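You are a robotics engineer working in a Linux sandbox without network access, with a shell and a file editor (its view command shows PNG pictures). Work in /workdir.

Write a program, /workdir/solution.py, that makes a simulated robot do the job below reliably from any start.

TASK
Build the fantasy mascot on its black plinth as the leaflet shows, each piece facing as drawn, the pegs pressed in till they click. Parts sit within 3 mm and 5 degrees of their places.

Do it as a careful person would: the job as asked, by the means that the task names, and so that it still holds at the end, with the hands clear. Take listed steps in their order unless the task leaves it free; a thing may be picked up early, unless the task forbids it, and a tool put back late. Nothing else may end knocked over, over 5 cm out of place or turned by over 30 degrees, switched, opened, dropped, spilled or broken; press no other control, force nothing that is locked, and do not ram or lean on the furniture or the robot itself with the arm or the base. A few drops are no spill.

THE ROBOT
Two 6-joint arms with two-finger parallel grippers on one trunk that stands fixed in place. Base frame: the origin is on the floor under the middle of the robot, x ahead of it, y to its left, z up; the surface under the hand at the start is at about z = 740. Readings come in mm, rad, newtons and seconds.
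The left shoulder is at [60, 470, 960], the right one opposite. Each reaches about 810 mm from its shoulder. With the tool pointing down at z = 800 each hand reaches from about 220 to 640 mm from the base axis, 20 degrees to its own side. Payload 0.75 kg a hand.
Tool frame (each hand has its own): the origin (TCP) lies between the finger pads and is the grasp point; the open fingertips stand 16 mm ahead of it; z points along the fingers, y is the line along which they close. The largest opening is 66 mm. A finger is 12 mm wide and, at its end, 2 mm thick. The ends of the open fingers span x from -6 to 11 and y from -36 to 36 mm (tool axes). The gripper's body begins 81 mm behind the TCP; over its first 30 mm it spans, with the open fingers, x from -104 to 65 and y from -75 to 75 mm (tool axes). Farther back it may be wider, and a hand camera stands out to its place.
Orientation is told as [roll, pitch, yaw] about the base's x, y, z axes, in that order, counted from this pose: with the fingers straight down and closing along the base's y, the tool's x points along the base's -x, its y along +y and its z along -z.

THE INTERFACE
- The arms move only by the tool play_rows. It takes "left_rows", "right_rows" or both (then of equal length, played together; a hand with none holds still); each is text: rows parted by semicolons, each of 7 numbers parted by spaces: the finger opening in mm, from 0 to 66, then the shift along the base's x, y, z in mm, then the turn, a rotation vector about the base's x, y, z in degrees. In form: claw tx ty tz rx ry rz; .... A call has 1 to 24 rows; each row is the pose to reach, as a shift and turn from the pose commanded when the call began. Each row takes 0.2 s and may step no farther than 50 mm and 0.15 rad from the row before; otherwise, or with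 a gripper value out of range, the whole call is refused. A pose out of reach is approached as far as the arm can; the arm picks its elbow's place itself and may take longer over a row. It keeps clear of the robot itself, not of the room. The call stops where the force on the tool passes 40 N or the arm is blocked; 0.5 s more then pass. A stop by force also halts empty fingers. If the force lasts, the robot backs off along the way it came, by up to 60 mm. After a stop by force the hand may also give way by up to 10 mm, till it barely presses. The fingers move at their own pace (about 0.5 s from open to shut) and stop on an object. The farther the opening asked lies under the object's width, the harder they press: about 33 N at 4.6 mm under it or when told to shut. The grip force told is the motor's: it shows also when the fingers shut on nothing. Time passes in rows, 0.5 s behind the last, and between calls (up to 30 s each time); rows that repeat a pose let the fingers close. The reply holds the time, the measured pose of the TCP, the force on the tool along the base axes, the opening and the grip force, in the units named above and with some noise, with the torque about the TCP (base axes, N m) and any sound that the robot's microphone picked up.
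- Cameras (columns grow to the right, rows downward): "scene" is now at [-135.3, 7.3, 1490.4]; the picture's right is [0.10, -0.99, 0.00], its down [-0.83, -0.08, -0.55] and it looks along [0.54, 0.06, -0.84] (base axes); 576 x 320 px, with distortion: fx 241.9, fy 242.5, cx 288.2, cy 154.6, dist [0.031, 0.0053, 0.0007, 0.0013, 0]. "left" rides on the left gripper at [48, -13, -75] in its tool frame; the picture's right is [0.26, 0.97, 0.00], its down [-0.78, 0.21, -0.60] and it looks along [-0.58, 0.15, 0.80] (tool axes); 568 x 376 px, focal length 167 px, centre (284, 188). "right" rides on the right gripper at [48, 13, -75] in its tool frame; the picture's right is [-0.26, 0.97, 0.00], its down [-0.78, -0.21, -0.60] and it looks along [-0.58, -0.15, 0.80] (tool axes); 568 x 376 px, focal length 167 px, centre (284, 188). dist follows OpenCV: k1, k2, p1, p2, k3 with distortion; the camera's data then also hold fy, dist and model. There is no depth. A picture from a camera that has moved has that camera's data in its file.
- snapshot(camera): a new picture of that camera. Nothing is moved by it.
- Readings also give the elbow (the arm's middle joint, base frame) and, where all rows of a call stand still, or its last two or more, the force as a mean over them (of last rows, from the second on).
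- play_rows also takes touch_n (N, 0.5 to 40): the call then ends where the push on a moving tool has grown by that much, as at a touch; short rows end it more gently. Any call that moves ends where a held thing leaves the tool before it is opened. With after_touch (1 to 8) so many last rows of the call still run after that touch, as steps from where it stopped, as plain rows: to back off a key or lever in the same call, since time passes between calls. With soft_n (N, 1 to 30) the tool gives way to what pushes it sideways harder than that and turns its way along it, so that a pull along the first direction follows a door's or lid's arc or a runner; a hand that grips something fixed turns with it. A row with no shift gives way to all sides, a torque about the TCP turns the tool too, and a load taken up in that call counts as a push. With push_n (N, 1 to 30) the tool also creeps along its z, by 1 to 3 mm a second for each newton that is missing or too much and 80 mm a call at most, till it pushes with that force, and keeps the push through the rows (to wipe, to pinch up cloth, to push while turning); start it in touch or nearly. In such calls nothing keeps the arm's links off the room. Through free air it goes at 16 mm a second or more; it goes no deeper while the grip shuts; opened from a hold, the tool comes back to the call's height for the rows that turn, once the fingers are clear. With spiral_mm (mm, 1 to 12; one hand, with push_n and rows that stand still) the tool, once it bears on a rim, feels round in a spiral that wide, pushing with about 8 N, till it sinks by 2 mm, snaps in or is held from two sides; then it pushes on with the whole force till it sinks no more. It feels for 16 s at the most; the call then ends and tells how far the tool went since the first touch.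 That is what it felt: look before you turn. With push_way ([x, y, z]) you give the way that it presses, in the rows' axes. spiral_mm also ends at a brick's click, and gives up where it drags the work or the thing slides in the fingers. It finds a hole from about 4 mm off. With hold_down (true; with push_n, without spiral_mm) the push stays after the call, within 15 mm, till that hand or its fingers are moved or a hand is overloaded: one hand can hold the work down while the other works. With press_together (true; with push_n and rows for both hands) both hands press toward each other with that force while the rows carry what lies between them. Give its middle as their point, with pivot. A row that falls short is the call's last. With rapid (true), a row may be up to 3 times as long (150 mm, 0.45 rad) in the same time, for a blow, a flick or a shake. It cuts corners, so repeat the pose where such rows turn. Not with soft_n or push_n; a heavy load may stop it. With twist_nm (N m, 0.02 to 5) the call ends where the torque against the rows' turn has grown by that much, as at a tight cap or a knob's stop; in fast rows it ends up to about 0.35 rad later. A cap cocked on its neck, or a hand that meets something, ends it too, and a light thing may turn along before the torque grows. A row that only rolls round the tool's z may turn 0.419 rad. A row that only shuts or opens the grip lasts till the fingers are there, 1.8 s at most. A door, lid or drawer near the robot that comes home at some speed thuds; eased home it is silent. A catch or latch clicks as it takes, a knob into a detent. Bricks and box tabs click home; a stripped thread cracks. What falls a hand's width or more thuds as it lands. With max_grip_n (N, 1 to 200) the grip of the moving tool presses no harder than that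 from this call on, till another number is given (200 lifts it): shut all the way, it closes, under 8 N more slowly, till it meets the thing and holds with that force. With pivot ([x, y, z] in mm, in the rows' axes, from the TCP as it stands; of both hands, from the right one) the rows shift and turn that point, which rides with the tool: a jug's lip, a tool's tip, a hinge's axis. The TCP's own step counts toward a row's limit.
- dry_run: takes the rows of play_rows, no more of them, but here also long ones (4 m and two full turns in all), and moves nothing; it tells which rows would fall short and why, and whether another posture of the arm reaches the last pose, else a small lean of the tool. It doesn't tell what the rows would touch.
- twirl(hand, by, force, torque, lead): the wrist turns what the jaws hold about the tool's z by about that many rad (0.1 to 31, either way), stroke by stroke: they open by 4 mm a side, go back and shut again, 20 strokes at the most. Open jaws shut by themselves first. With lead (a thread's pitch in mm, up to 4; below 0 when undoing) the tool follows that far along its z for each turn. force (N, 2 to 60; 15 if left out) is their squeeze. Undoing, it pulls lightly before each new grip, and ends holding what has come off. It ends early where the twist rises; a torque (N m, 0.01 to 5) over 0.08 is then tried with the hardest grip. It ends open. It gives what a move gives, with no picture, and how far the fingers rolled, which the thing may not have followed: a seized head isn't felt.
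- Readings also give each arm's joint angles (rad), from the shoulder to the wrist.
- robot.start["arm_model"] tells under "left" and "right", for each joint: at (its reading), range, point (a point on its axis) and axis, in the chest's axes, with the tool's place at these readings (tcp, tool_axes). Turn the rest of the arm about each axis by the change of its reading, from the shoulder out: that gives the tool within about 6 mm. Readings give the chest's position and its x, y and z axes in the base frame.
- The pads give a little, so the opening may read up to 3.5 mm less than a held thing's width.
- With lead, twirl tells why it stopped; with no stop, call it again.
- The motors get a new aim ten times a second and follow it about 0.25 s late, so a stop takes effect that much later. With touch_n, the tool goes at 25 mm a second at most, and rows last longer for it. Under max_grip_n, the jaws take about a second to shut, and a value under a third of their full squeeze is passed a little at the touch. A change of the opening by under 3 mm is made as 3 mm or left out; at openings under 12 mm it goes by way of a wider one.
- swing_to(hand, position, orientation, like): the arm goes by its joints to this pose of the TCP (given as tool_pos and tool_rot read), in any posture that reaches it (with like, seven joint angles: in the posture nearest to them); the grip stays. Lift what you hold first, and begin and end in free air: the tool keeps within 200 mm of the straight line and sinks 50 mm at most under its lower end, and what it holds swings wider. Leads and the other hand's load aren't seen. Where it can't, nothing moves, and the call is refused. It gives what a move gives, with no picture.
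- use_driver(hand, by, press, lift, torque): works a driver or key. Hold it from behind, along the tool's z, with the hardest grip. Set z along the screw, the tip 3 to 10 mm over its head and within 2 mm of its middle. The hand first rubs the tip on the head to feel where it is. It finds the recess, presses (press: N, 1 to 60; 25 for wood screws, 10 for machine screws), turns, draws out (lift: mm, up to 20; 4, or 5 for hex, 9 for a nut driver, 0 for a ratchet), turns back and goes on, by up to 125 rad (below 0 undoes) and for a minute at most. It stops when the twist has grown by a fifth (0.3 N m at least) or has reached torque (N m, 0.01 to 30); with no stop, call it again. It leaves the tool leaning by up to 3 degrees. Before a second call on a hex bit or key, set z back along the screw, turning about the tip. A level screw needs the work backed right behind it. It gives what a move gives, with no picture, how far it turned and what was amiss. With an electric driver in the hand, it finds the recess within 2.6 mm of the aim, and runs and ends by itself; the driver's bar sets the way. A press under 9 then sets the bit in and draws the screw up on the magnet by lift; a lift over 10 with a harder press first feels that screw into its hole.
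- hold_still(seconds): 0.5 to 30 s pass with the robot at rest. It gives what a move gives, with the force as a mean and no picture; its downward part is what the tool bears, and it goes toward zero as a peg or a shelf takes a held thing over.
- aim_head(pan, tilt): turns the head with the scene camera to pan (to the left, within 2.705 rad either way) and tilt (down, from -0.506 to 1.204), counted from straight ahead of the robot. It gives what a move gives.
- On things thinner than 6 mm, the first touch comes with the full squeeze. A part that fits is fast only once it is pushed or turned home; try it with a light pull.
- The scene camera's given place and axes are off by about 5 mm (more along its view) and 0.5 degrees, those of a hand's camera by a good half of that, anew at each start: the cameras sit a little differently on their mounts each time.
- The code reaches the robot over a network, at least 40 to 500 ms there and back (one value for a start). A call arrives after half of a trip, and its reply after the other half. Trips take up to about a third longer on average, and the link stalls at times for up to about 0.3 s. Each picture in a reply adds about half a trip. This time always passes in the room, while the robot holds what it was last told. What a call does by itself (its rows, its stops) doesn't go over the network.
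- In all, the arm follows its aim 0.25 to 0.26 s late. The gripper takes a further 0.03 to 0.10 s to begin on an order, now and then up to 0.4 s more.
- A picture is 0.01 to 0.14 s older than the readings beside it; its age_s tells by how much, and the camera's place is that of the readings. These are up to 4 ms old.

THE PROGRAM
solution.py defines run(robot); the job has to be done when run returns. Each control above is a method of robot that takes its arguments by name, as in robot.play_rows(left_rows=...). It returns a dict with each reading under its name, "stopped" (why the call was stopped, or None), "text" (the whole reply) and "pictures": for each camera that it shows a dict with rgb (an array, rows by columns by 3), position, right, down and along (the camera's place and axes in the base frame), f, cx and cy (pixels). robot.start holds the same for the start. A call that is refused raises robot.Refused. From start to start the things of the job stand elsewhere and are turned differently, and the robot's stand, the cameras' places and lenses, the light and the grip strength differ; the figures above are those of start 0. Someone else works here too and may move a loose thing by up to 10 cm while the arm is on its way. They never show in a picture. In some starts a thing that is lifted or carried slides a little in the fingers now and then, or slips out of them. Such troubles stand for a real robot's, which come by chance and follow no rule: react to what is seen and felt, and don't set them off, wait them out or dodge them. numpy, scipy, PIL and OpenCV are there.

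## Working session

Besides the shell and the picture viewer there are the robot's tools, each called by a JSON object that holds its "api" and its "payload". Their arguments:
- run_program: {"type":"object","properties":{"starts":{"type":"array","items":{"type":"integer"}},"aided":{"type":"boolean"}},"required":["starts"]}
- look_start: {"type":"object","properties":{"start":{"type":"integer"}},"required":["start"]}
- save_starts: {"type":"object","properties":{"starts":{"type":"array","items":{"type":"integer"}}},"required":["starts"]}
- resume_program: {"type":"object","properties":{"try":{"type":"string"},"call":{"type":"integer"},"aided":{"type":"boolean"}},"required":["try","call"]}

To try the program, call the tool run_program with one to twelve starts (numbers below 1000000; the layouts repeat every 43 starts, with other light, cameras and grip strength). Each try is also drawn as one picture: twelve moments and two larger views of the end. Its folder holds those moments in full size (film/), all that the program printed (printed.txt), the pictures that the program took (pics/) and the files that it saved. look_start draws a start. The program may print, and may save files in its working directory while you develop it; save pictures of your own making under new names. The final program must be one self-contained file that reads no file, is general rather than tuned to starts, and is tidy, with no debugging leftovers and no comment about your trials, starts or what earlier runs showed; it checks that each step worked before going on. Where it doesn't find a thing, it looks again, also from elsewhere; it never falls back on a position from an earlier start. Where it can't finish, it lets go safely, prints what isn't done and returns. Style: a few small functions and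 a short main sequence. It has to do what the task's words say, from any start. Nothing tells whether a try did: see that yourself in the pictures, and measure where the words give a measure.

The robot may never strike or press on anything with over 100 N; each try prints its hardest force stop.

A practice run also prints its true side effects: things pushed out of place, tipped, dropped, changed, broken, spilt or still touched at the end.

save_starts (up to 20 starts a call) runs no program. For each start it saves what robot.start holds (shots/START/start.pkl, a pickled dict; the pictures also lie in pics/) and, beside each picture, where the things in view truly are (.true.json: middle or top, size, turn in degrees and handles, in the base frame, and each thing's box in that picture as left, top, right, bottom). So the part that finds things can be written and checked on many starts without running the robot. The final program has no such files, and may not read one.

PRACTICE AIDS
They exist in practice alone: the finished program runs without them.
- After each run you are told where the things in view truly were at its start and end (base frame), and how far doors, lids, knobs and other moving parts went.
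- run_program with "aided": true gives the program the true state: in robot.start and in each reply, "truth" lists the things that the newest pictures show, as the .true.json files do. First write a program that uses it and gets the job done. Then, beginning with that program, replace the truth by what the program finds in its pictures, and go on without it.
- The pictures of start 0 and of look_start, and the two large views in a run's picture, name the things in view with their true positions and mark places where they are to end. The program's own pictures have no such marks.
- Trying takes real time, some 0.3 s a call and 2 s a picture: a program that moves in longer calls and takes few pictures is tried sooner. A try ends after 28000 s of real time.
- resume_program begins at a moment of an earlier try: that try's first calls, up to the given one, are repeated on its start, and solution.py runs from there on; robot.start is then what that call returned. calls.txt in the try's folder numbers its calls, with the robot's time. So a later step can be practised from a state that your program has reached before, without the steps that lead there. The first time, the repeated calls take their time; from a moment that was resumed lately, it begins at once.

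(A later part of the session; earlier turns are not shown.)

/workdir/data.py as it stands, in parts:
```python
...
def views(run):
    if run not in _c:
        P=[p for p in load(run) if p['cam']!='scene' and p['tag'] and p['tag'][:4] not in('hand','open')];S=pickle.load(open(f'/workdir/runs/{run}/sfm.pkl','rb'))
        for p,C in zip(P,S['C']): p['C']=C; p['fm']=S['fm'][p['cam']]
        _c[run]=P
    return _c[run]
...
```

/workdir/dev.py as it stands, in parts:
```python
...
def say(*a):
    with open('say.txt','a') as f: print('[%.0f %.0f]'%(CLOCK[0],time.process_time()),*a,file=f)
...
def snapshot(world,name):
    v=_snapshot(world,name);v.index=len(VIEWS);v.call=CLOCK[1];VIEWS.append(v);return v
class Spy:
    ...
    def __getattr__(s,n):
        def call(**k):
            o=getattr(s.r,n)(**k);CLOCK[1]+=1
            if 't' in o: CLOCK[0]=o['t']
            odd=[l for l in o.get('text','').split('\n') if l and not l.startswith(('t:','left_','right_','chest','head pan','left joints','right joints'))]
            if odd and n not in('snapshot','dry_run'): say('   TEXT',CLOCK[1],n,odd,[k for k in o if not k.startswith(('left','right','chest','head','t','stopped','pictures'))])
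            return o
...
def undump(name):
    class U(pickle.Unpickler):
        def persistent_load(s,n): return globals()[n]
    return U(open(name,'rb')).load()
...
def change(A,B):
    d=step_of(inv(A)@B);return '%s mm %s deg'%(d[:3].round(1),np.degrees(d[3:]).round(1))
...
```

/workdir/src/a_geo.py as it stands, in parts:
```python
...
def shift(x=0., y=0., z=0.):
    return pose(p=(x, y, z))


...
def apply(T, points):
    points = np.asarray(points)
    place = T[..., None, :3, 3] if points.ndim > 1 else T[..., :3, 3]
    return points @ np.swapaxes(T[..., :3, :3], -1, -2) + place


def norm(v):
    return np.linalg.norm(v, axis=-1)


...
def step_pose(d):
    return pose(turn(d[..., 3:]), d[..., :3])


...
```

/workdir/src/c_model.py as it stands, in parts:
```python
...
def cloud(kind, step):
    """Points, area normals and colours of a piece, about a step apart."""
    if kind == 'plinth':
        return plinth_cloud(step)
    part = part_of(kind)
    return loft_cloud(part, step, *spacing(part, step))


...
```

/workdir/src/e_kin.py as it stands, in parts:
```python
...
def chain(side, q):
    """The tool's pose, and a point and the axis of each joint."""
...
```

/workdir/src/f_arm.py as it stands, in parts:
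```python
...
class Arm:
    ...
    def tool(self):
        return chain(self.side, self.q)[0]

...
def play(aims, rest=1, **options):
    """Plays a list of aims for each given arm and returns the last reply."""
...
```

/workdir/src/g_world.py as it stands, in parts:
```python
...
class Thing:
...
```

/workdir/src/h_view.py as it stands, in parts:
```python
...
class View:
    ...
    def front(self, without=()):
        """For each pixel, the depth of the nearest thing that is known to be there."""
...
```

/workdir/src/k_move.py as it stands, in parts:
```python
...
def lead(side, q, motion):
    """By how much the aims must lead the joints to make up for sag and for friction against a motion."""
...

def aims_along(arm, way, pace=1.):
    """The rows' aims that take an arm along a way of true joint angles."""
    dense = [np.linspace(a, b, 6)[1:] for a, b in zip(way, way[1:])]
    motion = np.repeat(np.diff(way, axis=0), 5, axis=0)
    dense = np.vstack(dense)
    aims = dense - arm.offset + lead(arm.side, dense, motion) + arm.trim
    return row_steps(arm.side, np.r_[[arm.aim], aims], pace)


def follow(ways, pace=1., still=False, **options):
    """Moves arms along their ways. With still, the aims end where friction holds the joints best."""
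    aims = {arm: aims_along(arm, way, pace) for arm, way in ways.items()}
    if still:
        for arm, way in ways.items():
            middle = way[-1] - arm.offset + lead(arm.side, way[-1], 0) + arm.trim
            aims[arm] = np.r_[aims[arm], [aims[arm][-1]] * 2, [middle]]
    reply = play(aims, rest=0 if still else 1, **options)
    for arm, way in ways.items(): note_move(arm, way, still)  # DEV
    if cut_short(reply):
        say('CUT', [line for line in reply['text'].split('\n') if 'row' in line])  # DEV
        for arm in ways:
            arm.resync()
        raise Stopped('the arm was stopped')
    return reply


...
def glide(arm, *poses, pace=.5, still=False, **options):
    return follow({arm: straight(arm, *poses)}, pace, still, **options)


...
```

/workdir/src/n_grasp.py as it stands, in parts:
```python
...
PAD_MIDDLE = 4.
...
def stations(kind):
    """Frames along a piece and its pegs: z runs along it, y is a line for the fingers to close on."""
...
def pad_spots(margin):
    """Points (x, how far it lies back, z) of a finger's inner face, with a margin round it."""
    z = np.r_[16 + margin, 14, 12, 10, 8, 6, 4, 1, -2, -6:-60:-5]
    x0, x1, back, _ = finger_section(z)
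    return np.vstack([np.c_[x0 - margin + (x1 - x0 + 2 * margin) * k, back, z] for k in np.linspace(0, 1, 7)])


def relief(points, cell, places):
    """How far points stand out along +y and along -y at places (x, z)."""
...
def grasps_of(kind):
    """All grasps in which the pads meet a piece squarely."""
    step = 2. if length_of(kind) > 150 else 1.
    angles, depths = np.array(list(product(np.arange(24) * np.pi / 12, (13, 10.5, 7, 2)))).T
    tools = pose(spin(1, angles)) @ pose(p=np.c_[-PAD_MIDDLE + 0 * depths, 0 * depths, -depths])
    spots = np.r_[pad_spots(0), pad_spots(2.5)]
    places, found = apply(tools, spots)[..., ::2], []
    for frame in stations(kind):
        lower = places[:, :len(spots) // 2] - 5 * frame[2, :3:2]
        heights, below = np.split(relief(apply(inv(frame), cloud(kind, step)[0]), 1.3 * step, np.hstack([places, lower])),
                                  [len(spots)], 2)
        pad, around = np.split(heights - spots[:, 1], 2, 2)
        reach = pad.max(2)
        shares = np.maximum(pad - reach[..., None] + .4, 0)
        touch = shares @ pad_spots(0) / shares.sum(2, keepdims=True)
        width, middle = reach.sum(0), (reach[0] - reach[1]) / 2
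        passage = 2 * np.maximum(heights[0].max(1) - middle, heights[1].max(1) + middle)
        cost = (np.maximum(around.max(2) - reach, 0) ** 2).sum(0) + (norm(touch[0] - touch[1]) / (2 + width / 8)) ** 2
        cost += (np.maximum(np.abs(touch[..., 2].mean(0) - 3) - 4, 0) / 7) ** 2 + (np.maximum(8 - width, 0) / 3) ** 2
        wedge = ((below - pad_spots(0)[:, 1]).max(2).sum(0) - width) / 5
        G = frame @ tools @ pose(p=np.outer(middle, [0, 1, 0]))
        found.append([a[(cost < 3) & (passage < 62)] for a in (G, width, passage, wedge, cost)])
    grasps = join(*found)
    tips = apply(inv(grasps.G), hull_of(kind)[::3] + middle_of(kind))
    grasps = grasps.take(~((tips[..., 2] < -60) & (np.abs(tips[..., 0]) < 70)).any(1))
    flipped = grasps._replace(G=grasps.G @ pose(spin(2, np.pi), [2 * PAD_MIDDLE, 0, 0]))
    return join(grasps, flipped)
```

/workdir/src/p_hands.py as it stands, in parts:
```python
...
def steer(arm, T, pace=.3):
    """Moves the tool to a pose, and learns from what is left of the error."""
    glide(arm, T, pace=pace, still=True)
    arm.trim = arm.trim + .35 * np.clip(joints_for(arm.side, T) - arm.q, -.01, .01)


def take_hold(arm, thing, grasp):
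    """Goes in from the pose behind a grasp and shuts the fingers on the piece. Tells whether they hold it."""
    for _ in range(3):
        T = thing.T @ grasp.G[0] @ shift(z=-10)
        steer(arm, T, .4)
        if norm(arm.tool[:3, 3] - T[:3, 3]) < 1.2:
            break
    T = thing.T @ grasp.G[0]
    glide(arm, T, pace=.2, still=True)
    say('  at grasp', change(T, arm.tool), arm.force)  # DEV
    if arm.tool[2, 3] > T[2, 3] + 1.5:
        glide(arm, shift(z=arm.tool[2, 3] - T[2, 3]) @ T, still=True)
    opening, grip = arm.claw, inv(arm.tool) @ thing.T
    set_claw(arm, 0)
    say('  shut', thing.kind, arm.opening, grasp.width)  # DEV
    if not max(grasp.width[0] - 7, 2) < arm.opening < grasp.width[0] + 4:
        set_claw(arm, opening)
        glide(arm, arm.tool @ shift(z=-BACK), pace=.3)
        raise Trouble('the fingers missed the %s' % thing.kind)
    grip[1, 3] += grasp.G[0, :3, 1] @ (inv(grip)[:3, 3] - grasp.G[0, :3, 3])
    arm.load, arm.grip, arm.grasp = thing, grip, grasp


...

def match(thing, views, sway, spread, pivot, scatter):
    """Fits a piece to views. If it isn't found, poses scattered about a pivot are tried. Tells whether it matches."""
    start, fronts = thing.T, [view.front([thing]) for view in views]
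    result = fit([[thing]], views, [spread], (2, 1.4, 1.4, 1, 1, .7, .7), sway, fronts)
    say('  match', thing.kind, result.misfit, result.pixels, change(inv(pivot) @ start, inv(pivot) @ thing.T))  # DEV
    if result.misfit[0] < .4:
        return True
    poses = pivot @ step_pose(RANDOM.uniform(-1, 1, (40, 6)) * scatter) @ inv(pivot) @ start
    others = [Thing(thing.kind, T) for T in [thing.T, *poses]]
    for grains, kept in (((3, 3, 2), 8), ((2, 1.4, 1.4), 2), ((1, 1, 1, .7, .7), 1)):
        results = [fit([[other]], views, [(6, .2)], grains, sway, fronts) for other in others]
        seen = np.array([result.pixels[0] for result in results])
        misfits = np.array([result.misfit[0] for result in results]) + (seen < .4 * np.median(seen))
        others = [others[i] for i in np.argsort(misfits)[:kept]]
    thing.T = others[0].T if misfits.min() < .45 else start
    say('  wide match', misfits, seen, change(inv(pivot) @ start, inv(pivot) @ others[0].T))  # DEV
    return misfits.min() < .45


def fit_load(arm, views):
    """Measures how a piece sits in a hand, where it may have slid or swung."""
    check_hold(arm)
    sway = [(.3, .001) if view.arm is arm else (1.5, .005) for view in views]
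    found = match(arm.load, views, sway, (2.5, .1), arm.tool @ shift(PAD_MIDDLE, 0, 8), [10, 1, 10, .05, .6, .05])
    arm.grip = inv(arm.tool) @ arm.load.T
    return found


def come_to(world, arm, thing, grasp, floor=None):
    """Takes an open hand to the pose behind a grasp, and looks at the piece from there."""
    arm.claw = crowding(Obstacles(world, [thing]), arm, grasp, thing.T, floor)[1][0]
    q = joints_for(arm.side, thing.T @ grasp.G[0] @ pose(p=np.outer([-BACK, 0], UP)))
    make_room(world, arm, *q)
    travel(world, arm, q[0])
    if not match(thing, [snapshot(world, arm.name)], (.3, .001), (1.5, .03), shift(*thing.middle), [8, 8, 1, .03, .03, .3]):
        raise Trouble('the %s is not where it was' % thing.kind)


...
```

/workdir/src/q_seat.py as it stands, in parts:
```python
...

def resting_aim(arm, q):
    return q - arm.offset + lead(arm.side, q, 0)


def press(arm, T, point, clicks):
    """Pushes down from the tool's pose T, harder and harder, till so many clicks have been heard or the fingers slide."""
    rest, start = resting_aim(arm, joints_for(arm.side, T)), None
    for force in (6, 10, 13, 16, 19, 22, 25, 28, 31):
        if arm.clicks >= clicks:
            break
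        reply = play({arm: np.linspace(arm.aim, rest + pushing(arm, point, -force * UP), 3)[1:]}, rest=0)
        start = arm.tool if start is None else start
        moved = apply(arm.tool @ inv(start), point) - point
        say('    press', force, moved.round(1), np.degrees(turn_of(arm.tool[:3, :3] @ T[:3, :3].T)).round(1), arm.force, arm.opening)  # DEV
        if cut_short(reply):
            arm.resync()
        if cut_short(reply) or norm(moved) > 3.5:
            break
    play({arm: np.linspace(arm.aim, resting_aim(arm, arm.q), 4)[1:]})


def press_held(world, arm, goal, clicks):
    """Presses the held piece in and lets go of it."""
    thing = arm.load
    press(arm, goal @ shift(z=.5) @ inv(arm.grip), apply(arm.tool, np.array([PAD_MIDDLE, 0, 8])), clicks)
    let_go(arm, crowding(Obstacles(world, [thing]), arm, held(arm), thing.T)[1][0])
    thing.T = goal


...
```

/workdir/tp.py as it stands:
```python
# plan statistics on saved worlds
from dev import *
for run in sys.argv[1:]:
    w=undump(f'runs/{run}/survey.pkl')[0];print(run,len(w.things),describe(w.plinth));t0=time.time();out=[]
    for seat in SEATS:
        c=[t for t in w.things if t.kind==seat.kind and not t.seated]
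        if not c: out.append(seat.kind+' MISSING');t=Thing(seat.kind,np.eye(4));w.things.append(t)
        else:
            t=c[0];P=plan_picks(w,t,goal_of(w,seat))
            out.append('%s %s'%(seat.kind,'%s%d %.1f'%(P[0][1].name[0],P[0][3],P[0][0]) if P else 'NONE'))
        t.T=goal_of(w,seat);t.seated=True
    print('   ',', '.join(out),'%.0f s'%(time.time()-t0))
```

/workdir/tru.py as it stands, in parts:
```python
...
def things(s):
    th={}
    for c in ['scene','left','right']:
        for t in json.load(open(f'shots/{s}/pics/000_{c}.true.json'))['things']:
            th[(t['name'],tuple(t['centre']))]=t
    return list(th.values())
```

```bash
cd /workdir && cut -c1-230 runs/030_start19/say.txt
```

```text
[0 2] PLAN 0 front leg left 0 cost 2.6 at [-0.  3. 53.] z [-0.   -0.87 -0.5 ] y [ 1. -0. -0.] w 23 p 24 wedge -0.09 front leg [415.3 399.7 746.7] yaw 102 tilt 91 low 736.8
[276 2]    TEXT 181 play_rows ['stops so far: 1, the hardest at 49 N'] ['stops so far']
[276 2]   match front leg [0.172] [2546.] [ 1.3 -0.9 -0.2] mm [-1.1 -0.4  0.2] deg
[278 2]    TEXT 183 play_rows ['stops so far: 1, the hardest at 49 N'] ['stops so far']
[280 2]    TEXT 184 play_rows ['stops so far: 1, the hardest at 49 N'] ['stops so far']
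[282 2]    TEXT 185 play_rows ['stops so far: 1, the hardest at 49 N'] ['stops so far']
[282 2]   at grasp [-0.4 -0.8 -2.2] mm [ 0.1  0.1 -0.1] deg [ 8.  -0.7  2.1]
[284 2]    TEXT 186 play_rows ['stops so far: 1, the hardest at 49 N'] ['stops so far']
[285 2]    TEXT 187 play_rows ['stops so far: 1, the hardest at 49 N'] ['stops so far']
[285 2]   shut front leg 22.2 [23.142]
[287 2]    TEXT 188 play_rows ['stops so far: 1, the hardest at 49 N'] ['stops so far']
[287 2]   match front leg [0.154] [4319.] [-0.1 -0.3  0.3] mm [ 0.1 -0.3 -0.7] deg
[287 2]   stay 2.2999745096197817
[293 2]    TEXT 190 play_rows ['stops so far: 1, the hardest at 49 N'] ['stops so far']
[293 3]   watch 0.3138883021094133 [4. 4. 4.] [ 0.787  0.395 -0.475] -0.03298502124985545
[297 3]    TEXT 191 play_rows ['stops so far: 1, the hardest at 49 N'] ['stops so far']
[297 4]   measure [0.243 0.211] [ 6192. 30078.] grip [-0.4  2.3  0.9] mm [0.4 0.6 0.2] deg host [-0.5 -0.9  1.1] mm [ 0.1 -0.3  0.2] deg
[297 4]   match front leg [0.24] [6202.] [ 0.2 -0.8 -0.6] mm [ 0.4 -0.4 -0.2] deg
[297 4]   measure [0.241 0.196] [ 6214. 30112.] grip [-0.1  1.   0.8] mm [-0.7  0.3  0.3] deg host [0.  0.2 0.2] mm [ 0. -0.  0.] deg
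[297 4]     off [-0.12  3.95 24.94] [0.1 0.7 0.1]
[301 4]    TEXT 194 play_rows ['stops so far: 1, the hardest at 49 N'] ['stops so far']
[301 4]     off [-0.05  0.07 13.57] [ 0.2  0.2 -0.1]
[301 5]   measure [0.238 0.258] [ 6316. 34403.] grip [-0.1 -0.   0.1] mm [-0.4 -0.1 -0.5] deg host [ 0.1 -0.1 -0.1] mm [-0.1  0.  -0.1] deg
[301 5]     off [-0.04 -0.12 14.2 ] [-0.1  0.  -0.6]
[303 5]    TEXT 197 play_rows ['stops so far: 1, the hardest at 49 N'] ['stops so far']
[303 5]   measure [0.261 0.281] [ 6417. 36459.] grip [0.2 1.  0. ] mm [0.7 0.  0.1] deg host [-0.1 -0.2 -0.1] mm [-0.  -0.  -0.1] deg
[303 5]   in? [ 0.541 -0.226  9.572] [ 0.005 -0.003 -0.004] [-6.7  6.   4.8]
[306 5]    TEXT 200 play_rows ['stops so far: 1, the hardest at 49 N'] ['stops so far']
[306 5]   measure [0.273 0.262] [ 6339. 39720.] grip [ 0.   1.3 -0.1] mm [ 1.  0. -0.] deg host [0.1 0.2 0. ] mm [ 0.2 -0.1  0. ] deg
[306 5]   down [0.025 0.688 2.129] [ 0.012 -0.001  0.001]
[308 5]    TEXT 203 play_rows ['stops so far: 1, the hardest at 49 N'] ['stops so far']
[308 5]     press 6 [0. 0. 0.] [ 0.5 -0.4  0.1] [ 0.8 -0.6  3.4] 22.2
[309 5]    TEXT 204 play_rows ['stops so far: 1, the hardest at 49 N'] ['stops so far']
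[309 5]     press 10 [ 0.1 -0.  -0.1] [ 0.4 -0.3  0.1] [-1.7  2.9  8.6] 22.2
[311 5]    TEXT 205 play_rows ['stops so far: 1, the hardest at 49 N'] ['stops so far']
[311 5]     press 13 [ 0.1  0.3 -0.2] [ 0.5 -0.4  0.1] [-1.6  0.1 11. ] 22.2
[312 5]    TEXT 206 play_rows ['stops so far: 1, the hardest at 49 N'] ['stops so far']
[312 5]     press 16 [ 0.3  0.2 -0.3] [ 0.4 -0.3  0.1] [ 1.3 -1.7 13.5] 22.2
[313 5]    TEXT 207 play_rows ['stops so far: 1, the hardest at 49 N'] ['stops so far']
[313 5]     press 19 [ 0.3  1.6 -3.3] [ 0.8 -0.4 -0. ] [ 0.8 -0.1 15.3] 21.9
[314 5]    TEXT 208 play_rows ['stops so far: 1, the hardest at 49 N'] ['stops so far']
[316 5]    TEXT 209 play_rows ['stops so far: 1, the hardest at 49 N'] ['stops so far']
[318 5]    TEXT 210 play_rows ['stops so far: 1, the hardest at 49 N'] ['stops so far']
[318 6] NO SNAP -1 front leg [0.211 0.182] [ 4376. 24582.] [0.4 0.2 0.9] mm [-0.  -0.1 -1.6] deg [-43.6 -16.8   0.9]
[318 6]   ANEW left cost 0.9 at [ 7. -4. 20.] z [ 0.73 -0.43 -0.53] y [ 0.5   0.87 -0.02] w 15 p 20 wedge 0.27
[323 6]    TEXT 213 play_rows ['stops so far: 1, the hardest at 49 N'] ['stops so far']
[329 7]    TEXT 214 play_rows ['stops so far: 1, the hardest at 49 N'] ['stops so far']
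[330 7]    TEXT 215 play_rows ['stops so far: 1, the hardest at 49 N'] ['stops so far']
[330 7]   match front leg [0.2] [2230.] [ 1.1 -1.   0.1] mm [ 0.9  0.7 -1.6] deg
[332 7]    TEXT 217 play_rows ['stops so far: 1, the hardest at 49 N'] ['stops so far']
[334 7]    TEXT 218 play_rows ['stops so far: 1, the hardest at 49 N'] ['stops so far']
[335 7]    TEXT 219 play_rows ['stops so far: 1, the hardest at 49 N'] ['stops so far']
[335 7]   at grasp [-0.2  0.6  0. ] mm [-0.1  0.1 -0.1] deg [-0.6  0.1 -1.7]
[337 7]    TEXT 220 play_rows ['stops so far: 1, the hardest at 49 N'] ['stops so far']
[337 7]   shut front leg 12.9 [14.784]
[337 7]   match front leg [0.232] [2625.] [-1.3 -0.6 -0.2] mm [-0.6  2.7 -1.3] deg
[338 7]    TEXT 222 play_rows ['stops so far: 1, the hardest at 49 N'] ['stops so far']
[338 7]     press 6 [ 0. -0.  0.] [-0.2  0.7 -0.1] [ 2.3 -1.4  3.6] 12.9
[339 7]    TEXT 223 play_rows ['stops so far: 1, the hardest at 49 N'] ['stops so far']
[339 7]     press 10 [-0.9  0.8 -2.2] [0.1 0.7 0. ] [ 2.1 -1.7  6.9] 12.9
[341 7]    TEXT 224 play_rows ['stops so far: 1, the hardest at 49 N'] ['stops so far']
[341 7]     press 13 [-0.8  0.7 -2.5] [ 0.   0.5 -0.1] [ 2.7 -1.6  9.1] 12.9
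[342 7]    TEXT 225 play_rows ['stops so far: 1, the hardest at 49 N'] ['stops so far']
[342 7]     press 16 [-0.8  0.8 -2.7] [-0.   0.6 -0.2] [ 3.5 -1.3 11.8] 12.9
[343 7]    TEXT 226 play_rows ['heard: snap', 'stops so far: 1, the hardest at 49 N'] ['heard', 'stops so far']
[343 7]     press 19 [-0.6  1.  -3.5] [ 0.1  0.6 -0.2] [ 5.3 -5.  12.7] 12.9
[344 7]    TEXT 227 play_rows ['stops so far: 1, the hardest at 49 N'] ['stops so far']
[346 7]    TEXT 228 play_rows ['stops so far: 1, the hardest at 49 N'] ['stops so far']
[348 7]    TEXT 229 play_rows ['stops so far: 1, the hardest at 49 N'] ['stops so far']
[348 7] SEATED front leg [0.194 0.263] [ 2242. 11998.] [ 1.8 -0.7 -0.5] mm [-0.4  0.2  0.7] deg [-42.2 -17.7  -0.5]
[348 8] PLAN 1 front leg left 0 cost 4.4 at [-5.  2. 11.] z [-0.   -0.71 -0.71] y [ 1. -0. -0.] w 29 p 30 wedge 0.03 front leg [501.6 394.3 746.9] yaw 141 tilt 90 low 737.5
[356 9]    TEXT 232 play_rows ['stops so far: 1, the hardest at 49 N'] ['stops so far']
[357 9]    TEXT 233 play_rows ['stops so far: 1, the hardest at 49 N'] ['stops so far']
[357 9]   match front leg [0.207] [2222.] [-0.1  0.1 -3. ] mm [-0.5  0.4  0.1] deg
[360 9]    TEXT 235 play_rows ['stops so far: 1, the hardest at 49 N'] ['stops so far']
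[361 9]    TEXT 236 play_rows ['stops so far: 1, the hardest at 49 N'] ['stops so far']
[363 9]    TEXT 237 play_rows ['stops so far: 1, the hardest at 49 N'] ['stops so far']
[365 9]    TEXT 238 play_rows ['stops so far: 1, the hardest at 49 N'] ['stops so far']
[365 9]   at grasp [-0.6 -0.2 -2.9] mm [ 0.5 -0.  -0.3] deg [11.5  1.3 -3.4]
[366 9]    TEXT 239 play_rows ['stops so far: 1, the hardest at 49 N'] ['stops so far']
[368 9]    TEXT 240 play_rows ['stops so far: 1, the hardest at 49 N'] ['stops so far']
[368 9]   shut front leg 27.0 [29.494]
[369 9]    TEXT 241 play_rows ['stops so far: 1, the hardest at 49 N'] ['stops so far']
[369 9]   match front leg [0.164] [4038.] [-0.6 -0.4 -0.2] mm [ 0.4  0.1 -0.5] deg
[369 9]   stay 0.8729076084195281
[376 9]    TEXT 243 play_rows ['stops so far: 1, the hardest at 49 N'] ['stops so far']
[376 9]   watch 0.9128512467642222 [4. 4. 4.] [ 0.646  0.511 -0.568] -0.1275671710951019
[380 9]    TEXT 244 play_rows ['stops so far: 1, the hardest at 49 N'] ['stops so far']
[380 10]   measure [0.257 0.22 ] [ 5652. 20179.] grip [0.3 1.5 0.7] mm [-0.4  0.4 -0.8] deg host [-2.5  0.8 -0.7] mm [-0.  -0.1 -0.4] deg
[380 10]     off [ 5.08 -0.79 27.61] [-0.6  0.2 -0.5]
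[383 10]    TEXT 247 play_rows ['stops so far: 1, the hardest at 49 N'] ['stops so far']
[383 10]     off [-0.72  0.41 13.5 ] [ 0.1  0.2 -0.1]
[385 10]    TEXT 248 play_rows ['stops so far: 1, the hardest at 49 N'] ['stops so far']
[385 10]     off [ 0.18  0.3  13.89] [0.1 0.1 0. ]
[385 10]   measure [0.294 0.303] [ 5742. 17236.] grip [0.1 0.1 0. ] mm [-0.3  0.1  1. ] deg host [-0.3 -0.1  0.1] mm [-0.   0.1  0.1] deg
[385 10]     off [ 0.69  0.25 13.69] [-0.2 -0.1  0.9]
[387 10]    TEXT 251 play_rows ['stops so far: 1, the hardest at 49 N'] ['stops so far']
[387 11]   measure [0.277 0.309] [ 5719. 16416.] grip [-0.1  0.2 -0.1] mm [ 1.6  0.1 -0.3] deg host [ 0.2  0.1 -0.1] mm [0.1 0.  0.1] deg
[387 11]   in? [ 0.426 -0.561  9.666] [0.02  0.002 0.009] [-10.3   9.8   8.3]
[390 11]    TEXT 254 play_rows ['stops so far: 1, the hardest at 49 N'] ['stops so far']
[390 11]   measure [0.936 0.348] [ 5739. 17602.] grip [-0.2 -1.  -1.2] mm [-0.9  0.4 -1.8] deg host [0.1 0.6 0.3] mm [ 0.2 -0.1 -0.1] deg
[390 11]   match front leg [0.982] [6015.] [-1.9  2.4 -0.2] mm [0.9 0.9 0.6] deg
[390 12]   wide match [0.487 0.49 ] [5044. 5110.] [-0.8  1.1  0.7] mm [18.1  0.2  0.3] deg
[390 12]   measure [0.942 0.274] [ 5691. 17492.] grip [-0.3  0.4 -0.9] mm [ 0.4  0.6 -0.9] deg host [-0.   0.3  0. ] mm [-0.2 -0.  -0.3] deg
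[390 12]   down [-0.103 -6.758  8.075] [-0.026  0.015 -0.042]
[394 12]    TEXT 257 play_rows ['stops so far: 1, the hardest at 49 N'] ['stops so far']
[394 12]     press 6 [ 0.  0. -0.] [-0.3 -0.  -0.1] [ 3.1 -1.6  4.8] 13.5
[395 12]    TEXT 258 play_rows ['stops so far: 1, the hardest at 49 N'] ['stops so far']
[395 12]     press 10 [-0.1 -0.6 -0.6] [-0.4 -0.3  0.1] [ 4.5 -1.3  9.9] 13.2
[396 12]    TEXT 259 play_rows ['stops so far: 1, the hardest at 49 N'] ['stops so far']
[396 12]     press 13 [-0.2 -0.3 -0.9] [-0.  -0.2  0.6] [-0.1 -0.4 12.9] 13.2
[397 12]    TEXT 260 play_rows ['stops so far: 1, the hardest at 49 N'] ['stops so far']
[397 12]     press 16 [-0.2 -0.4 -1. ] [-0.1 -0.5  0.2] [ 4.  -1.6 14.8] 13.2
[398 12]    TEXT 261 play_rows ['heard: snap', 'stops so far: 1, the hardest at 49 N'] ['heard', 'stops so far']
[398 12]     press 19 [ 0.5  0.2 -2.2] [ 0.1 -0.4  0.8] [ 1.5 -1.3 15.5] 12.9
[400 12]    TEXT 262 play_rows ['stops so far: 1, the hardest at 49 N'] ['stops so far']
[401 12]    TEXT 263 play_rows ['stops so far: 1, the hardest at 49 N'] ['stops so far']
[403 12]    TEXT 264 play_rows ['stops so far: 1, the hardest at 49 N'] ['stops so far']
[403 12] SEATED front leg [0.77  0.612] [ 3694. 12287.] [-1.6  1.5 -1. ] mm [ 1.4 -0.6  1.7] deg [-45.6  18.5  -1. ]
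[403 14] PLAN 2 hind leg left 1 cost 3.8 at [-6.  3. -6.] z [-0.   -0.87 -0.5 ] y [-1.  0.  0.] w 35 p 36 wedge -1.14 hind leg [550.7 381.7 747.7] yaw 18 tilt 89 low 737.6
[411 14]    TEXT 267 play_rows ['stops so far: 1, the hardest at 49 N'] ['stops so far']
[414 14]    TEXT 268 play_rows ['stops so far: 1, the hardest at 49 N'] ['stops so far']
[414 15]   match hind leg [0.911] [8079.] [-3.6  0.1 -0.2] mm [ 0.  -0.1 -2. ] deg
[414 15]   wide match [0.168 0.168] [7882. 7883.] [-3.4 -0.4 -0.4] mm [-0.4 -3.8 -0.3] deg
[417 15]    TEXT 270 play_rows ['stops so far: 1, the hardest at 49 N'] ['stops so far']
[418 15]    TEXT 271 play_rows ['stops so far: 1, the hardest at 49 N'] ['stops so far']
[420 15]    TEXT 272 play_rows ['stops so far: 1, the hardest at 49 N'] ['stops so far']
[422 15]    TEXT 273 play_rows ['stops so far: 1, the hardest at 49 N'] ['stops so far']
[422 15]   at grasp [-0.6 -0.9  0.6] mm [ 0.1 -0.1 -0.1] deg [ 9.  -2.9 -2. ]
[424 15]    TEXT 274 play_rows ['stops so far: 1, the hardest at 49 N'] ['stops so far']
[424 15]   shut hind leg 6.0 [34.861]
[425 15]    TEXT 275 play_rows ['stops so far: 1, the hardest at 49 N'] ['stops so far']
[427 15]    TEXT 276 play_rows ['stops so far: 1, the hardest at 49 N'] ['stops so far']
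```

```bash
cd /workdir && sed -i "s/'chest','head pan'/'chest','stops so far','head pan'/; s/say('   TEXT',CLOCK\[1\],n,odd,.*$/say('   TEXT',CLOCK[1],n,odd)/" dev.py && cat > t.py <<'E'
from dev import *
w,MOVES,VIEWS=undump('runs/030_start19/state.pkl')
for name,way,aim,q,off,trim,still,load,t in MOVES:
    s=SIDES[name];T=chain(s,way[-1])[0];A=chain(s,q)[0]
    if t<290 or 355<t<370 or t>410: print(round(t),name,load,still,'goal',T[:3,3].round(1),'err',(A[:3,3]-T[:3,3]).round(1),'dq',((q-way[-1])*1000).round(0),'motion',((way[-1]-way[-2])*1000).round(0),'trim',(trim*1000).round(0))
E
timeout 500 python3 t.py
```

```text
276 left None False goal [466.3 419.  790.8] err [-2.2 -0.  -4.8] dq [-0. 11.  1.  1. -0.  7.] motion [0. 0. 0. 0. 0. 0.] trim [0. 0. 0. 0. 0. 0.]
278 left None True goal [450.1 413.7 763.7] err [-0.6 -1.2 -0.7] dq [ 2. -1.  4.  2. -5.  1.] motion [  8.  -4.  50.   2. -61.  -9.] trim [0. 0. 0. 0. 0. 0.]
280 left None True goal [450.1 413.7 763.7] err [ 0.4  0.1 -0.2] dq [ 0. -1.  1. -1. -4.  2.] motion [-2.  1. -4. -2.  5. -1.] trim [-1.  0. -1. -1.  2. -0.]
282 left None True goal [445.3 411.9 755.1] err [ 1.5 -0.3  1.8] dq [-0.  0. -8.  1.  9.  2.] motion [  4.   8.  21.   4. -26.  -5.] trim [-1.  1. -2. -1.  3. -1.]
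284 left None True goal [445.3 411.9 756.9] err [0.1 0.8 0.3] dq [-1. -2.  2. -2. -2. -4.] motion [ 0. -5.  9. -1. -5. -2.] trim [-1.  1. -2. -1.  3. -1.]
287 left front leg False goal [445.2 413.1 787.5] err [0.8 0.3 1.1] dq [ 0.  2. -8. -3.  9. -2.] motion [  0. -21.   1.  -1.  20.   4.] trim [-1.  1. -2. -1.  3. -1.]
357 left None False goal [512.4 413.2 783. ] err [-1.9  1.5 -0.9] dq [-3. -3. 11. -1. -5. -2.] motion [  0. 220.   0.   0.   0.   0.] trim [0. 0. 0. 0. 0. 0.]
360 left None True goal [498.5 391.5 760.7] err [ 0.6 -0.5 -1.5] dq [ 2.  7. -8. -2.  3.  1.] motion [ 15.  -0.  29.   9. -33.  -6.] trim [0. 0. 0. 0. 0. 0.]
361 left None True goal [498.5 391.5 760.7] err [-0.9 -0.2 -2.2] dq [ 1.  3.  2. -1. -3.  0.] motion [-2. -7.  8.  2. -3. -1.] trim [-1. -2.  3.  1. -1. -0.]
363 left None True goal [498.5 391.5 760.7] err [ 0.6  0.6 -0.5] dq [-2.  2. -2.  1. -0. -1.] motion [-1. -3. -2.  1.  3. -0.] trim [-1. -3.  2.  1.  0. -0.]
365 left None True goal [494.8 385.5 753.5] err [1.5 2.  1.6] dq [-6. -3. -0.  5.  0.  3.] motion [ 13.   3.  22.   7. -25.  -6.] trim [-0. -4.  3.  1.  0.  0.]
366 left None True goal [494.8 385.5 755.2] err [-0.   1.5  0.3] dq [-4. -1.  1.  0.  1. -0.] motion [ 6. -1.  2. -5.  2. -1.] trim [-0. -4.  3.  1.  0.  0.]
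369 left front leg False goal [494.4 386.1 785.7] err [-0.4 -0.3  0.4] dq [ 0. -1.  1.  1.  2.  2.] motion [  0. -22.   4.  -1.  14.  10.] trim [-0. -4.  3.  1.  0.  0.]
414 left None False goal [546.7 394.1 797.3] err [-2.5 -0.3 -1.2] dq [ 2. -4. 14. -0. -5.  5.] motion [  0. 220.   0.   0.   0.   0.] trim [0. 0. 0. 0. 0. 0.]
417 left None True goal [536.6 408.3 769.4] err [-0.6  1.4 -1. ] dq [-3. -1.  6.  0. -5. -1.] motion [ -6.  -3.  39.  -8. -45. -10.] trim [0. 0. 0. 0. 0. 0.]
418 left None True goal [536.6 408.3 769.4] err [1.6 0.4 0.9] dq [-2.  0. -6.  2.  1. -1.] motion [ 3.  1. -6. -0.  5.  1.] trim [ 1.  0. -2. -0.  2.  0.]
420 left None True goal [536.6 408.3 769.4] err [0.  0.  0.5] dq [ 0. -1.  1. -1.  0. -4.] motion [ 2. -0.  6. -2. -1.  1.] trim [ 2.  0.  0. -1.  1.  1.]
422 left None True goal [534.8 412.8 760.6] err [ 0.7  1.  -0.3] dq [-1.  1. -1. -3. -1.  1.] motion [ -7.   9.  18.  -4. -27.   8.] trim [ 2.  1. -0. -0.  1.  2.]
427 left None False goal [541.8 394.3 797. ] err [ 0.3 -0.9 -0.3] dq [ 0.  3. -6.  3.  3. -3.] motion [ 10.  -6. -33.   5.  40.  -7.] trim [ 2.  1. -0. -0.  1.  2.]
```

```bash
cd /workdir && python3 - <<'E'
p='/workdir/src/n_grasp.py';s=open(p).read()
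s=s.replace("z = np.r_[16 + margin, 14, 12, 10, 8, 6, 4, 1, -2, -6:-60:-5]","z = np.minimum(np.r_[20, 14, 12, 10, 8, 6, 4, 1, -2, -6:-60:-5], 16 + margin)")
a=s.index("    spots = np.r_[pad_spots(0), pad_spots(2.5)]");b=s.index("        shares = np.maximum(pad")
s=s[:a]+'''    spots = np.array([pad_spots(margin) for margin in (0, 2.5, -2.5, 0)])
    places, found = apply(tools, spots.reshape(-1, 3))[..., ::2], []
    for frame in stations(kind):
        slid = places - np.outer(np.repeat([0, 0, 0, 5], spots.shape[1]), frame[2, :3:2])
        heights = relief(apply(inv(frame), cloud(kind, step)[0]), 1.3 * step, slid).reshape(2, len(tools), 4, -1)
        pad = heights[:, :, 0] - spots[0, :, 1]
        reach, outer, inner, below = np.moveaxis((heights - spots[..., 1]).max(3), 2, 0)
'''+s[b:]
s=s.replace("shares @ pad_spots(0) /","shares @ spots[0] /")
a=s.index("        passage = 2 *");b=s.index("        G = frame @")
s=s[:a]+'''        passage = 2 * np.maximum(heights[0, :, :2].max((1, 2)) - middle, heights[1, :, :2].max((1, 2)) + middle)
        cost = (np.maximum(outer - reach, 0) ** 2).sum(0) + (np.maximum(width - inner.sum(0), 0) / .7) ** 2
        cost += (norm(touch[0] - touch[1]) / (2 + width / 8)) ** 2 + (np.maximum(8 - width, 0) / 3) ** 2
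        cost += (np.maximum(np.abs(touch[..., 2].mean(0) - 3) - 4, 0) / 7) ** 2
        wedge = (below.sum(0) - width) / 5
'''+s[b:]
open(p,'w').write(s)

p='/workdir/src/p_hands.py';s=open(p).read()
a=s.index("def take_hold");b=s.index("    opening, grip = arm.claw")
s=s[:a]+'''def take_hold(arm, thing, grasp):
    """Goes in from the pose behind a grasp and shuts the fingers on the piece."""
    T = thing.T @ grasp.G[0]
    for _ in range(3):
        steer(arm, T @ shift(z=-10), .4)
        if norm(apply(inv(T), arm.tool[:3, 3]) + 10 * UP) < 1.2:
            break
    for _ in range(3):
        glide(arm, T, pace=.2, still=True)
        say('  at grasp', change(T, arm.tool), arm.force)  # DEV
        if norm(arm.tool[:3, 3] - T[:3, 3]) < 1.3:
            break
    else:
        play({arm: [resting_aim(arm, arm.q)]})
'''+s[b:]
a=s.index("def match(");b=s.index("def fit_load")
s=s[:a]+'''def match(things, views, sway, spread, pivot, scatter):
    """Fits things, as one, to views. If that fails, poses scattered about a pivot are tried. Tells whether they match."""
    starts, fronts = [thing.T for thing in things], [view.front(things) for view in views]
    result = fit([things], views, [spread], (3, 2, 1.4, 1.4, 1, 1, .7), sway, fronts)
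    say('  match', things[0].kind, result.misfit, result.pixels, change(inv(pivot) @ starts[0], inv(pivot) @ things[0].T))  # DEV
    if result.misfit[0] < .4:
        return True
    moves = pivot @ step_pose(RANDOM.uniform(-1, 1, (40, 6)) * scatter) @ inv(pivot)
    groups = [things] + [[Thing(thing.kind, move @ T) for thing, T in zip(things, starts)] for move in moves]
    for grains, kept in (((3, 3, 2), 8), ((2, 1.4, 1.4), 2), ((1, 1, 1, .7, .7), 1)):
        results = [fit([group], views, [(6, .2)], grains, sway, fronts) for group in groups]
        seen = np.array([result.pixels[0] for result in results])
        misfits = np.array([result.misfit[0] for result in results]) + (seen < .4 * np.median(seen))
        groups = [groups[i] for i in np.argsort(misfits)[:kept]]
    say('  wide match', misfits, seen, change(inv(pivot) @ starts[0], inv(pivot) @ groups[0][0].T))  # DEV
    for thing, best, start in zip(things, groups[0], starts):
        thing.T = best.T if misfits.min() < .45 else start
    return misfits.min() < .45


'''+s[b:]
s=s.replace("match(arm.load, views","match([arm.load], views").replace("if not match(thing, [snapshot(world, arm.name)], (.3, .001), (1.5, .03),","if not match([thing], [snapshot(world, arm.name)], (.3, .001), (2, .04),")
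open(p,'w').write(s)

p='/workdir/src/q_seat.py';s=open(p).read()
a=s.index("def resting_aim");b=s.index("def press(")
ra=s[a:b];s=s[:a]+s[b:]
s=s.replace("def press(arm, T, point, clicks):","def press(arm, T, point, clicks, slide=8):").replace("norm(moved) > 3.5","norm(moved) > slide")
s=s.replace("apply(arm.tool, np.array([PAD_MIDDLE, 0, 8])), clicks)\n    let_go","apply(arm.tool, np.array([PAD_MIDDLE, 0, 8])), clicks, 8 if arm.grasp.wedge[0] > .12 else 3)\n    let_go")
open(p,'w').write(s)
p='/workdir/src/k_move.py';s=open(p).read()
s=s.replace("def aims_along",ra+"def aims_along").replace("middle = way[-1] - arm.offset + lead(arm.side, way[-1], 0) + arm.trim","middle = resting_aim(arm, way[-1]) + arm.trim")
open(p,'w').write(s)
E
cat tg.py; timeout 200 python3 tg.py; (timeout 400 python3 tp.py 016_start8 016_start39 017_start5 017_start9 > /tmp/a.txt &  timeout 400 python3 tp.py 017_start17 017_start19 017_start29 017_start32 > /tmp/b.txt; wait); cat /tmp/a.txt /tmp/b.txt
```

```text
from dev import *
for k in list(PARTS)+['right wing']:
    t=time.time();g=grasps_of(k);dt=time.time()-t
    y=np.abs(g.G[:,:3,1]);c=apply(g.G,np.array([4.3,0,8]))
    print(k,len(g.cost),'%.1f s'%dt,'cost pct',np.percentile(g.cost,[1,10,50]).round(2))
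    for nm,m in (('x',y[:,0]>.9),('y',y[:,1]>.9)):
        if m.any():
            ax=0 if k in('body','head') else 2
            zs=np.round(c[m,ax]/10)*10
            print('   ',nm,' '.join('%d:%.1f/%.0f'%(z,np.percentile(g.cost[m][zs==z],10),np.median(g.width[m][zs==z])) for z in np.unique(zs)))
front leg 11616 0.3 s cost pct [0.   0.05 1.38]
    x -10:0.0/28 0:0.0/29 10:0.0/28 20:0.8/25 30:0.7/19 40:0.0/21 50:0.0/23 60:0.0/23 70:0.0/22
    y -10:0.0/16 0:0.0/17 10:0.0/17 20:0.2/15 30:0.5/15 40:0.0/17 50:0.1/17 60:0.0/17 70:0.0/16
hind leg 6292 0.3 s cost pct [0.   0.05 1.27]
    x -10:0.0/34 0:0.5/34 10:0.6/33 20:0.8/32 30:1.3/37 40:0.9/39 50:0.7/40 60:1.0/39 70:1.2/37
    y -10:0.0/17 0:0.0/18 10:0.0/18 20:0.1/17 30:0.0/19 40:0.0/20 50:0.2/20 60:0.0/19 70:0.0/18
body 1596 0.4 s cost pct [0.14 0.62 1.46]
    y -70:1.7/49 -60:1.3/53 -50:0.7/56 -40:0.8/57 -30:0.6/58 -20:0.4/58 -10:0.3/58 0:0.4/58 10:0.5/58 20:0.7/58 30:0.7/58 40:0.6/57 50:0.4/57 60:0.7/55 70:2.1/51
spine 6772 0.2 s cost pct [0.02 0.17 1.77]
    x -20:1.8/6 -10:0.1/12 0:0.3/15 10:0.3/15 20:1.2/13
    y -20:1.3/5 -10:0.1/6 0:0.0/8 10:0.1/9 20:0.1/8 30:0.4/7
tail 16048 0.4 s cost pct [0.   0.22 1.29]
    x -20:1.4/8 -10:0.2/8 0:2.8/15 10:2.8/14 30:2.9/16 40:1.4/17 50:1.2/17 60:0.4/16 70:0.0/15 80:0.4/6
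    y -20:1.4/8 -10:0.2/8 0:0.2/16 10:0.0/16 20:0.1/17 30:0.1/17 40:0.1/17 50:0.4/16 60:0.4/16 70:0.0/15 80:0.0/6
flame 5944 0.2 s cost pct [0.   0.11 1.19]
    x 0:0.2/26 10:0.3/27 20:0.1/26 30:0.4/24
    y 0:0.0/15 10:0.1/15 20:0.0/15 30:0.0/13 40:0.3/11 50:2.2/9
neck 13568 0.3 s cost pct [0.   0.08 1.04]
    x -20:1.4/8 -10:0.6/8 0:0.5/34 10:0.5/37 20:0.8/37 30:0.6/22 40:1.1/22 50:1.1/21
    y -20:1.4/8 -10:0.6/8 0:0.0/39 10:0.0/41 20:0.0/41 30:0.3/38 40:0.4/22 50:0.0/20
head 9142 0.4 s cost pct [0.   0.2  1.18]
    y -40:2.0/27 -30:2.3/29 -20:2.6/40 -10:1.4/45 0:0.1/48 10:0.1/50 20:0.1/51 30:0.3/50 40:0.3/47
left horn 9666 0.3 s cost pct [0.02 0.35 1.55]
    x -20:1.8/6 -10:0.2/6 0:0.0/11 10:0.1/11 20:0.6/11 30:1.8/9
    y -20:1.8/6 -10:1.1/6 0:0.7/12 10:0.3/11 20:0.7/10 30:0.7/8 40:1.1/7 50:2.3/5
left ear 1728 0.3 s cost pct [0.58 1.11 2.19]
    x -20:1.8/6 -10:1.0/6 0:1.7/9 10:0.7/9 20:0.9/7 30:1.2/6
    y -20:1.8/6 -10:1.2/6 0:2.5/15 10:2.9/17
left wing 2562 0.7 s cost pct [0.47 0.97 1.65]
    x -20:1.5/7 -10:0.6/7 20:1.9/48 30:1.4/51 40:1.1/53 50:1.5/53 60:2.5/52
    y -20:1.5/7 -10:0.6/7 0:0.3/9 10:0.7/9 20:0.9/8 30:1.0/8 40:0.9/8 50:0.9/8 60:1.0/7 70:1.2/7 80:1.5/6 90:2.5/4
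right wing 2546 0.7 s cost pct [0.47 0.97 1.64]
    x -20:1.5/7 -10:0.6/7 20:2.6/48 30:1.3/51 40:1.1/53 50:1.7/53 60:2.6/52
    y -20:1.5/7 -10:0.6/7 0:0.3/9 10:0.7/9 20:0.9/8 30:1.0/8 40:0.9/8 50:0.9/8 60:1.0/7 70:1.2/7 80:1.5/6 90:2.5/4
016_start8 21 plinth [368.8 -64.2 762. ] yaw -91 tilt 0 low 761.8
    front leg l1 3.4, front leg r1 4.5, hind leg r1 5.9, hind leg l1 7.5, body l0 3.3, spine r0 1.7, spine r0 1.7, spine r0 1.4, spine r0 1.7, spine r0 1.7, tail l1 5.6, flame r1 5.4, neck l0 3.0, head l0 4.0, left horn r0 2.9, right horn r1 6.4, left ear r2 16.8, right ear r1 5.7, left wing r1 9.6, right wing r2 18.0 28 s
016_start39 19 plinth [360.9  -5.6 762.1] yaw -91 tilt 0 low 762.1
    front leg l0 0.3, front leg MISSING, hind leg l1 3.6, hind leg l1 5.6, body l0 3.2, spine r0 1.7, spine r0 1.7, spine r0 1.7, spine r0 1.7, spine r0 1.7, tail l1 4.2, flame r1 5.1, neck l0 2.1, head l0 2.0, left horn MISSING, right horn l1 6.4, left ear l1 5.4, right ear r1 5.9, left wing r1 13.3, right wing r2 11.1 19 s
017_start5 20 plinth [478.9 -17.  761.4] yaw 45 tilt 0 low 761.2
    front leg l0 3.8, front leg l0 6.8, hind leg l1 5.5, hind leg MISSING, body l0 8.9, spine r0 1.9, spine r0 1.2, spine r0 3.6, spine r0 1.2, spine r0 1.3, tail l0 6.3, flame r2 11.6, neck l1 5.0, head l0 4.5, left horn r1 9.8, right horn NONE, left ear r1 5.8, right ear r1 6.0, left wing r2 24.2, right wing r1 9.6 14 s
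017_start9 21 plinth [367.3 -17.5 760.4] yaw 8 tilt 0 low 760.1
    front leg l1 15.2, front leg l0 2.6, hind leg l0 1.5, hind leg l1 4.5, body l0 3.2, spine r0 1.2, spine r0 1.7, spine r0 1.2, spine r0 1.1, spine r0 1.3, tail l0 4.0, flame NONE, neck l1 3.7, head l0 1.8, left horn r0 1.9, right horn r1 4.5, left ear r1 5.7, right ear r1 6.5, left wing r2 11.1, right wing NONE 15 s
017_start17 17 plinth [455.   78.8 763.6] yaw -86 tilt 0 low 763.3
    front leg MISSING, front leg MISSING, hind leg l1 3.8, hind leg l1 4.3, body l0 3.2, spine r0 3.9, spine r0 2.0, spine r0 1.4, spine r0 1.8, spine MISSING, tail l1 14.1, flame l2 21.2, neck l0 1.3, head l0 2.2, left horn MISSING, right horn r1 4.1, left ear l1 5.4, right ear r1 5.7, left wing NONE, right wing r1 13.4 19 s
017_start19 21 plinth [442.7  19.4 760.6] yaw -3 tilt 0 low 760.5
    front leg l1 5.1, front leg l0 2.6, hind leg l1 4.3, hind leg l2 17.5, body l0 3.8, spine r0 1.1, spine r0 1.1, spine r0 1.1, spine r0 1.1, spine r0 1.9, tail l1 8.8, flame l0 1.7, neck l0 2.4, head l0 1.8, left horn r0 3.5, right horn r1 4.9, left ear r1 5.7, right ear r1 4.5, left wing r2 11.2, right wing r1 7.5 18 s
017_start29 20 plinth [464.  -57.5 762.5] yaw -90 tilt 0 low 762.4
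    front leg l1 3.5, front leg r1 5.3, hind leg l1 8.6, hind leg l1 6.0, body l0 3.2, spine r0 1.7, spine r0 1.7, spine r0 1.4, spine r0 1.7, spine r0 1.5, tail l1 4.0, flame r1 6.7, neck l2 8.4, head MISSING, left horn r0 1.7, right horn r1 4.8, left ear r1 4.5, right ear NONE, left wing r2 10.0, right wing r0 7.2 23 s
017_start32 20 plinth [520.3  44.  760.2] yaw -106 tilt 0 low 760.1
    front leg l1 5.8, front leg l1 6.2, hind leg l1 4.5, hind leg l1 5.4, body l0 3.5, spine r0 3.0, spine r0 1.6, spine r0 1.8, spine r0 1.7, spine r0 1.7, tail l1 5.0, flame r2 7.4, neck l0 2.2, head l0 2.1, left horn MISSING, right horn r1 5.6, left ear r1 4.5, right ear r1 5.7, left wing r1 9.7, right wing r1 14.2 19 s
```

{"api": "resume_program", "payload": {"try": "017_start19", "call": 180}}

```text
start 19: the program crashed; ended at 719 s after 304 calls; force stops 0; side effects: mz hind a is still touched; picture: runs/031_start19/film.png
truly, at the start (base frame, mm): mascot plinth middle [452.0, 11.0, 751.0], turned -3.0 degrees; mascot body middle [258.0, 135.0, 773.0], turned -79.0 degrees; front leg middle [500.0, 385.0, 749.0], turned 141.0 degrees; front leg middle [417.0, 395.0, 749.0], turned 101.0 degrees; big hind leg middle [633.0, 156.0, 754.0], turned 165.0 degrees; big hind leg middle [549.0, 372.0, 750.0], turned 18.0 degrees; back spine middle [340.0, -195.0, 771.0], turned -90.0 degrees; back spine middle [340.0, -237.0, 771.0], turned 90.0 degrees; back spine middle [341.0, -282.0, 771.0], turned 0.0 degrees; back spine middle [340.0, -327.0, 771.0], turned -90.0 degrees; back spine middle [340.0, -369.0, 771.0], turned 90.0 degrees; ruffed neck middle [244.0, 310.0, 757.0], turned 107.0 degrees; curved tail middle [533.0, 310.0, 748.0], turned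 -3.0 degrees; left wing middle [616.0, -186.0, 744.0], turned 114.0 degrees; right wing middle [286.0, -476.0, 747.0], turned 164.0 degrees; mascot head middle [324.0, 424.0, 761.0], turned 167.0 degrees
truly, at the end (base frame, mm): mascot plinth middle [449.0, 11.0, 751.0], turned -3.0 degrees; mascot body middle [258.0, 135.0, 773.0], turned -79.0 degrees; front leg middle [402.0, 31.0, 791.0], turned -5.0 degrees; front leg middle [400.0, -3.0, 791.0], turned -4.0 degrees; big hind leg middle [484.0, 24.0, 803.0], turned -15.0 degrees; big hind leg middle [487.0, -9.0, 791.0], turned -4.0 degrees; back spine middle [340.0, -369.0, 771.0], turned 90.0 degrees; ruffed neck middle [244.0, 310.0, 757.0], turned 107.0 degrees; curved tail middle [533.0, 310.0, 748.0], turned -3.0 degrees; left wing middle [616.0, -186.0, 744.0], turned 114.0 degrees; right wing middle [286.0, -476.0, 747.0], turned 164.0 degrees; mascot head middle [324.0, 424.0, 761.0], turned 167.0 degrees; tail flame middle [273.0, -36.0, 747.0], turned 85.0 degrees; right horn middle [242.0, -239.0, 747.0], turned -32.0 degrees; right ear middle [449.0, -139.0, 745.0], turned -36.0 degrees; small drying block middle [454.0, 240.0, 751.0], turned -84.0 degrees
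Traceback (most recent call last):
  File "solution.py", line 3, in run
    def run(robot): go(robot,'/workdir/runs/017_start19/survey.pkl',180,0,5,('body',))
                    ~~^^^^^^^^^^^^^^^^^^^^^^^^^^^^^^^^^^^^^^^^^^^^^^^^^^^^^^^^^^^^^^^^
  File "/workdir/exp.py", line 11, in go
    arm=bring(w,arm,goal_of(w,seat));seat_piece(w,arm,seat)
                                     ~~~~~~~~~~^^^^^^^^^^^^
  File "/workdir/src/q_seat.py", line 174, in seat_piece
    goal, tried = insert(world, arm, seat), [inv(arm.grip)]
                  ~~~~~~^^^^^^^^^^^^^^^^^^
  File "/workdir/src/q_seat.py", line 100, in insert
    raise Trouble('the %s did not find its hole' % seat.kind)
dev.Trouble: the hind leg did not find its hole
```

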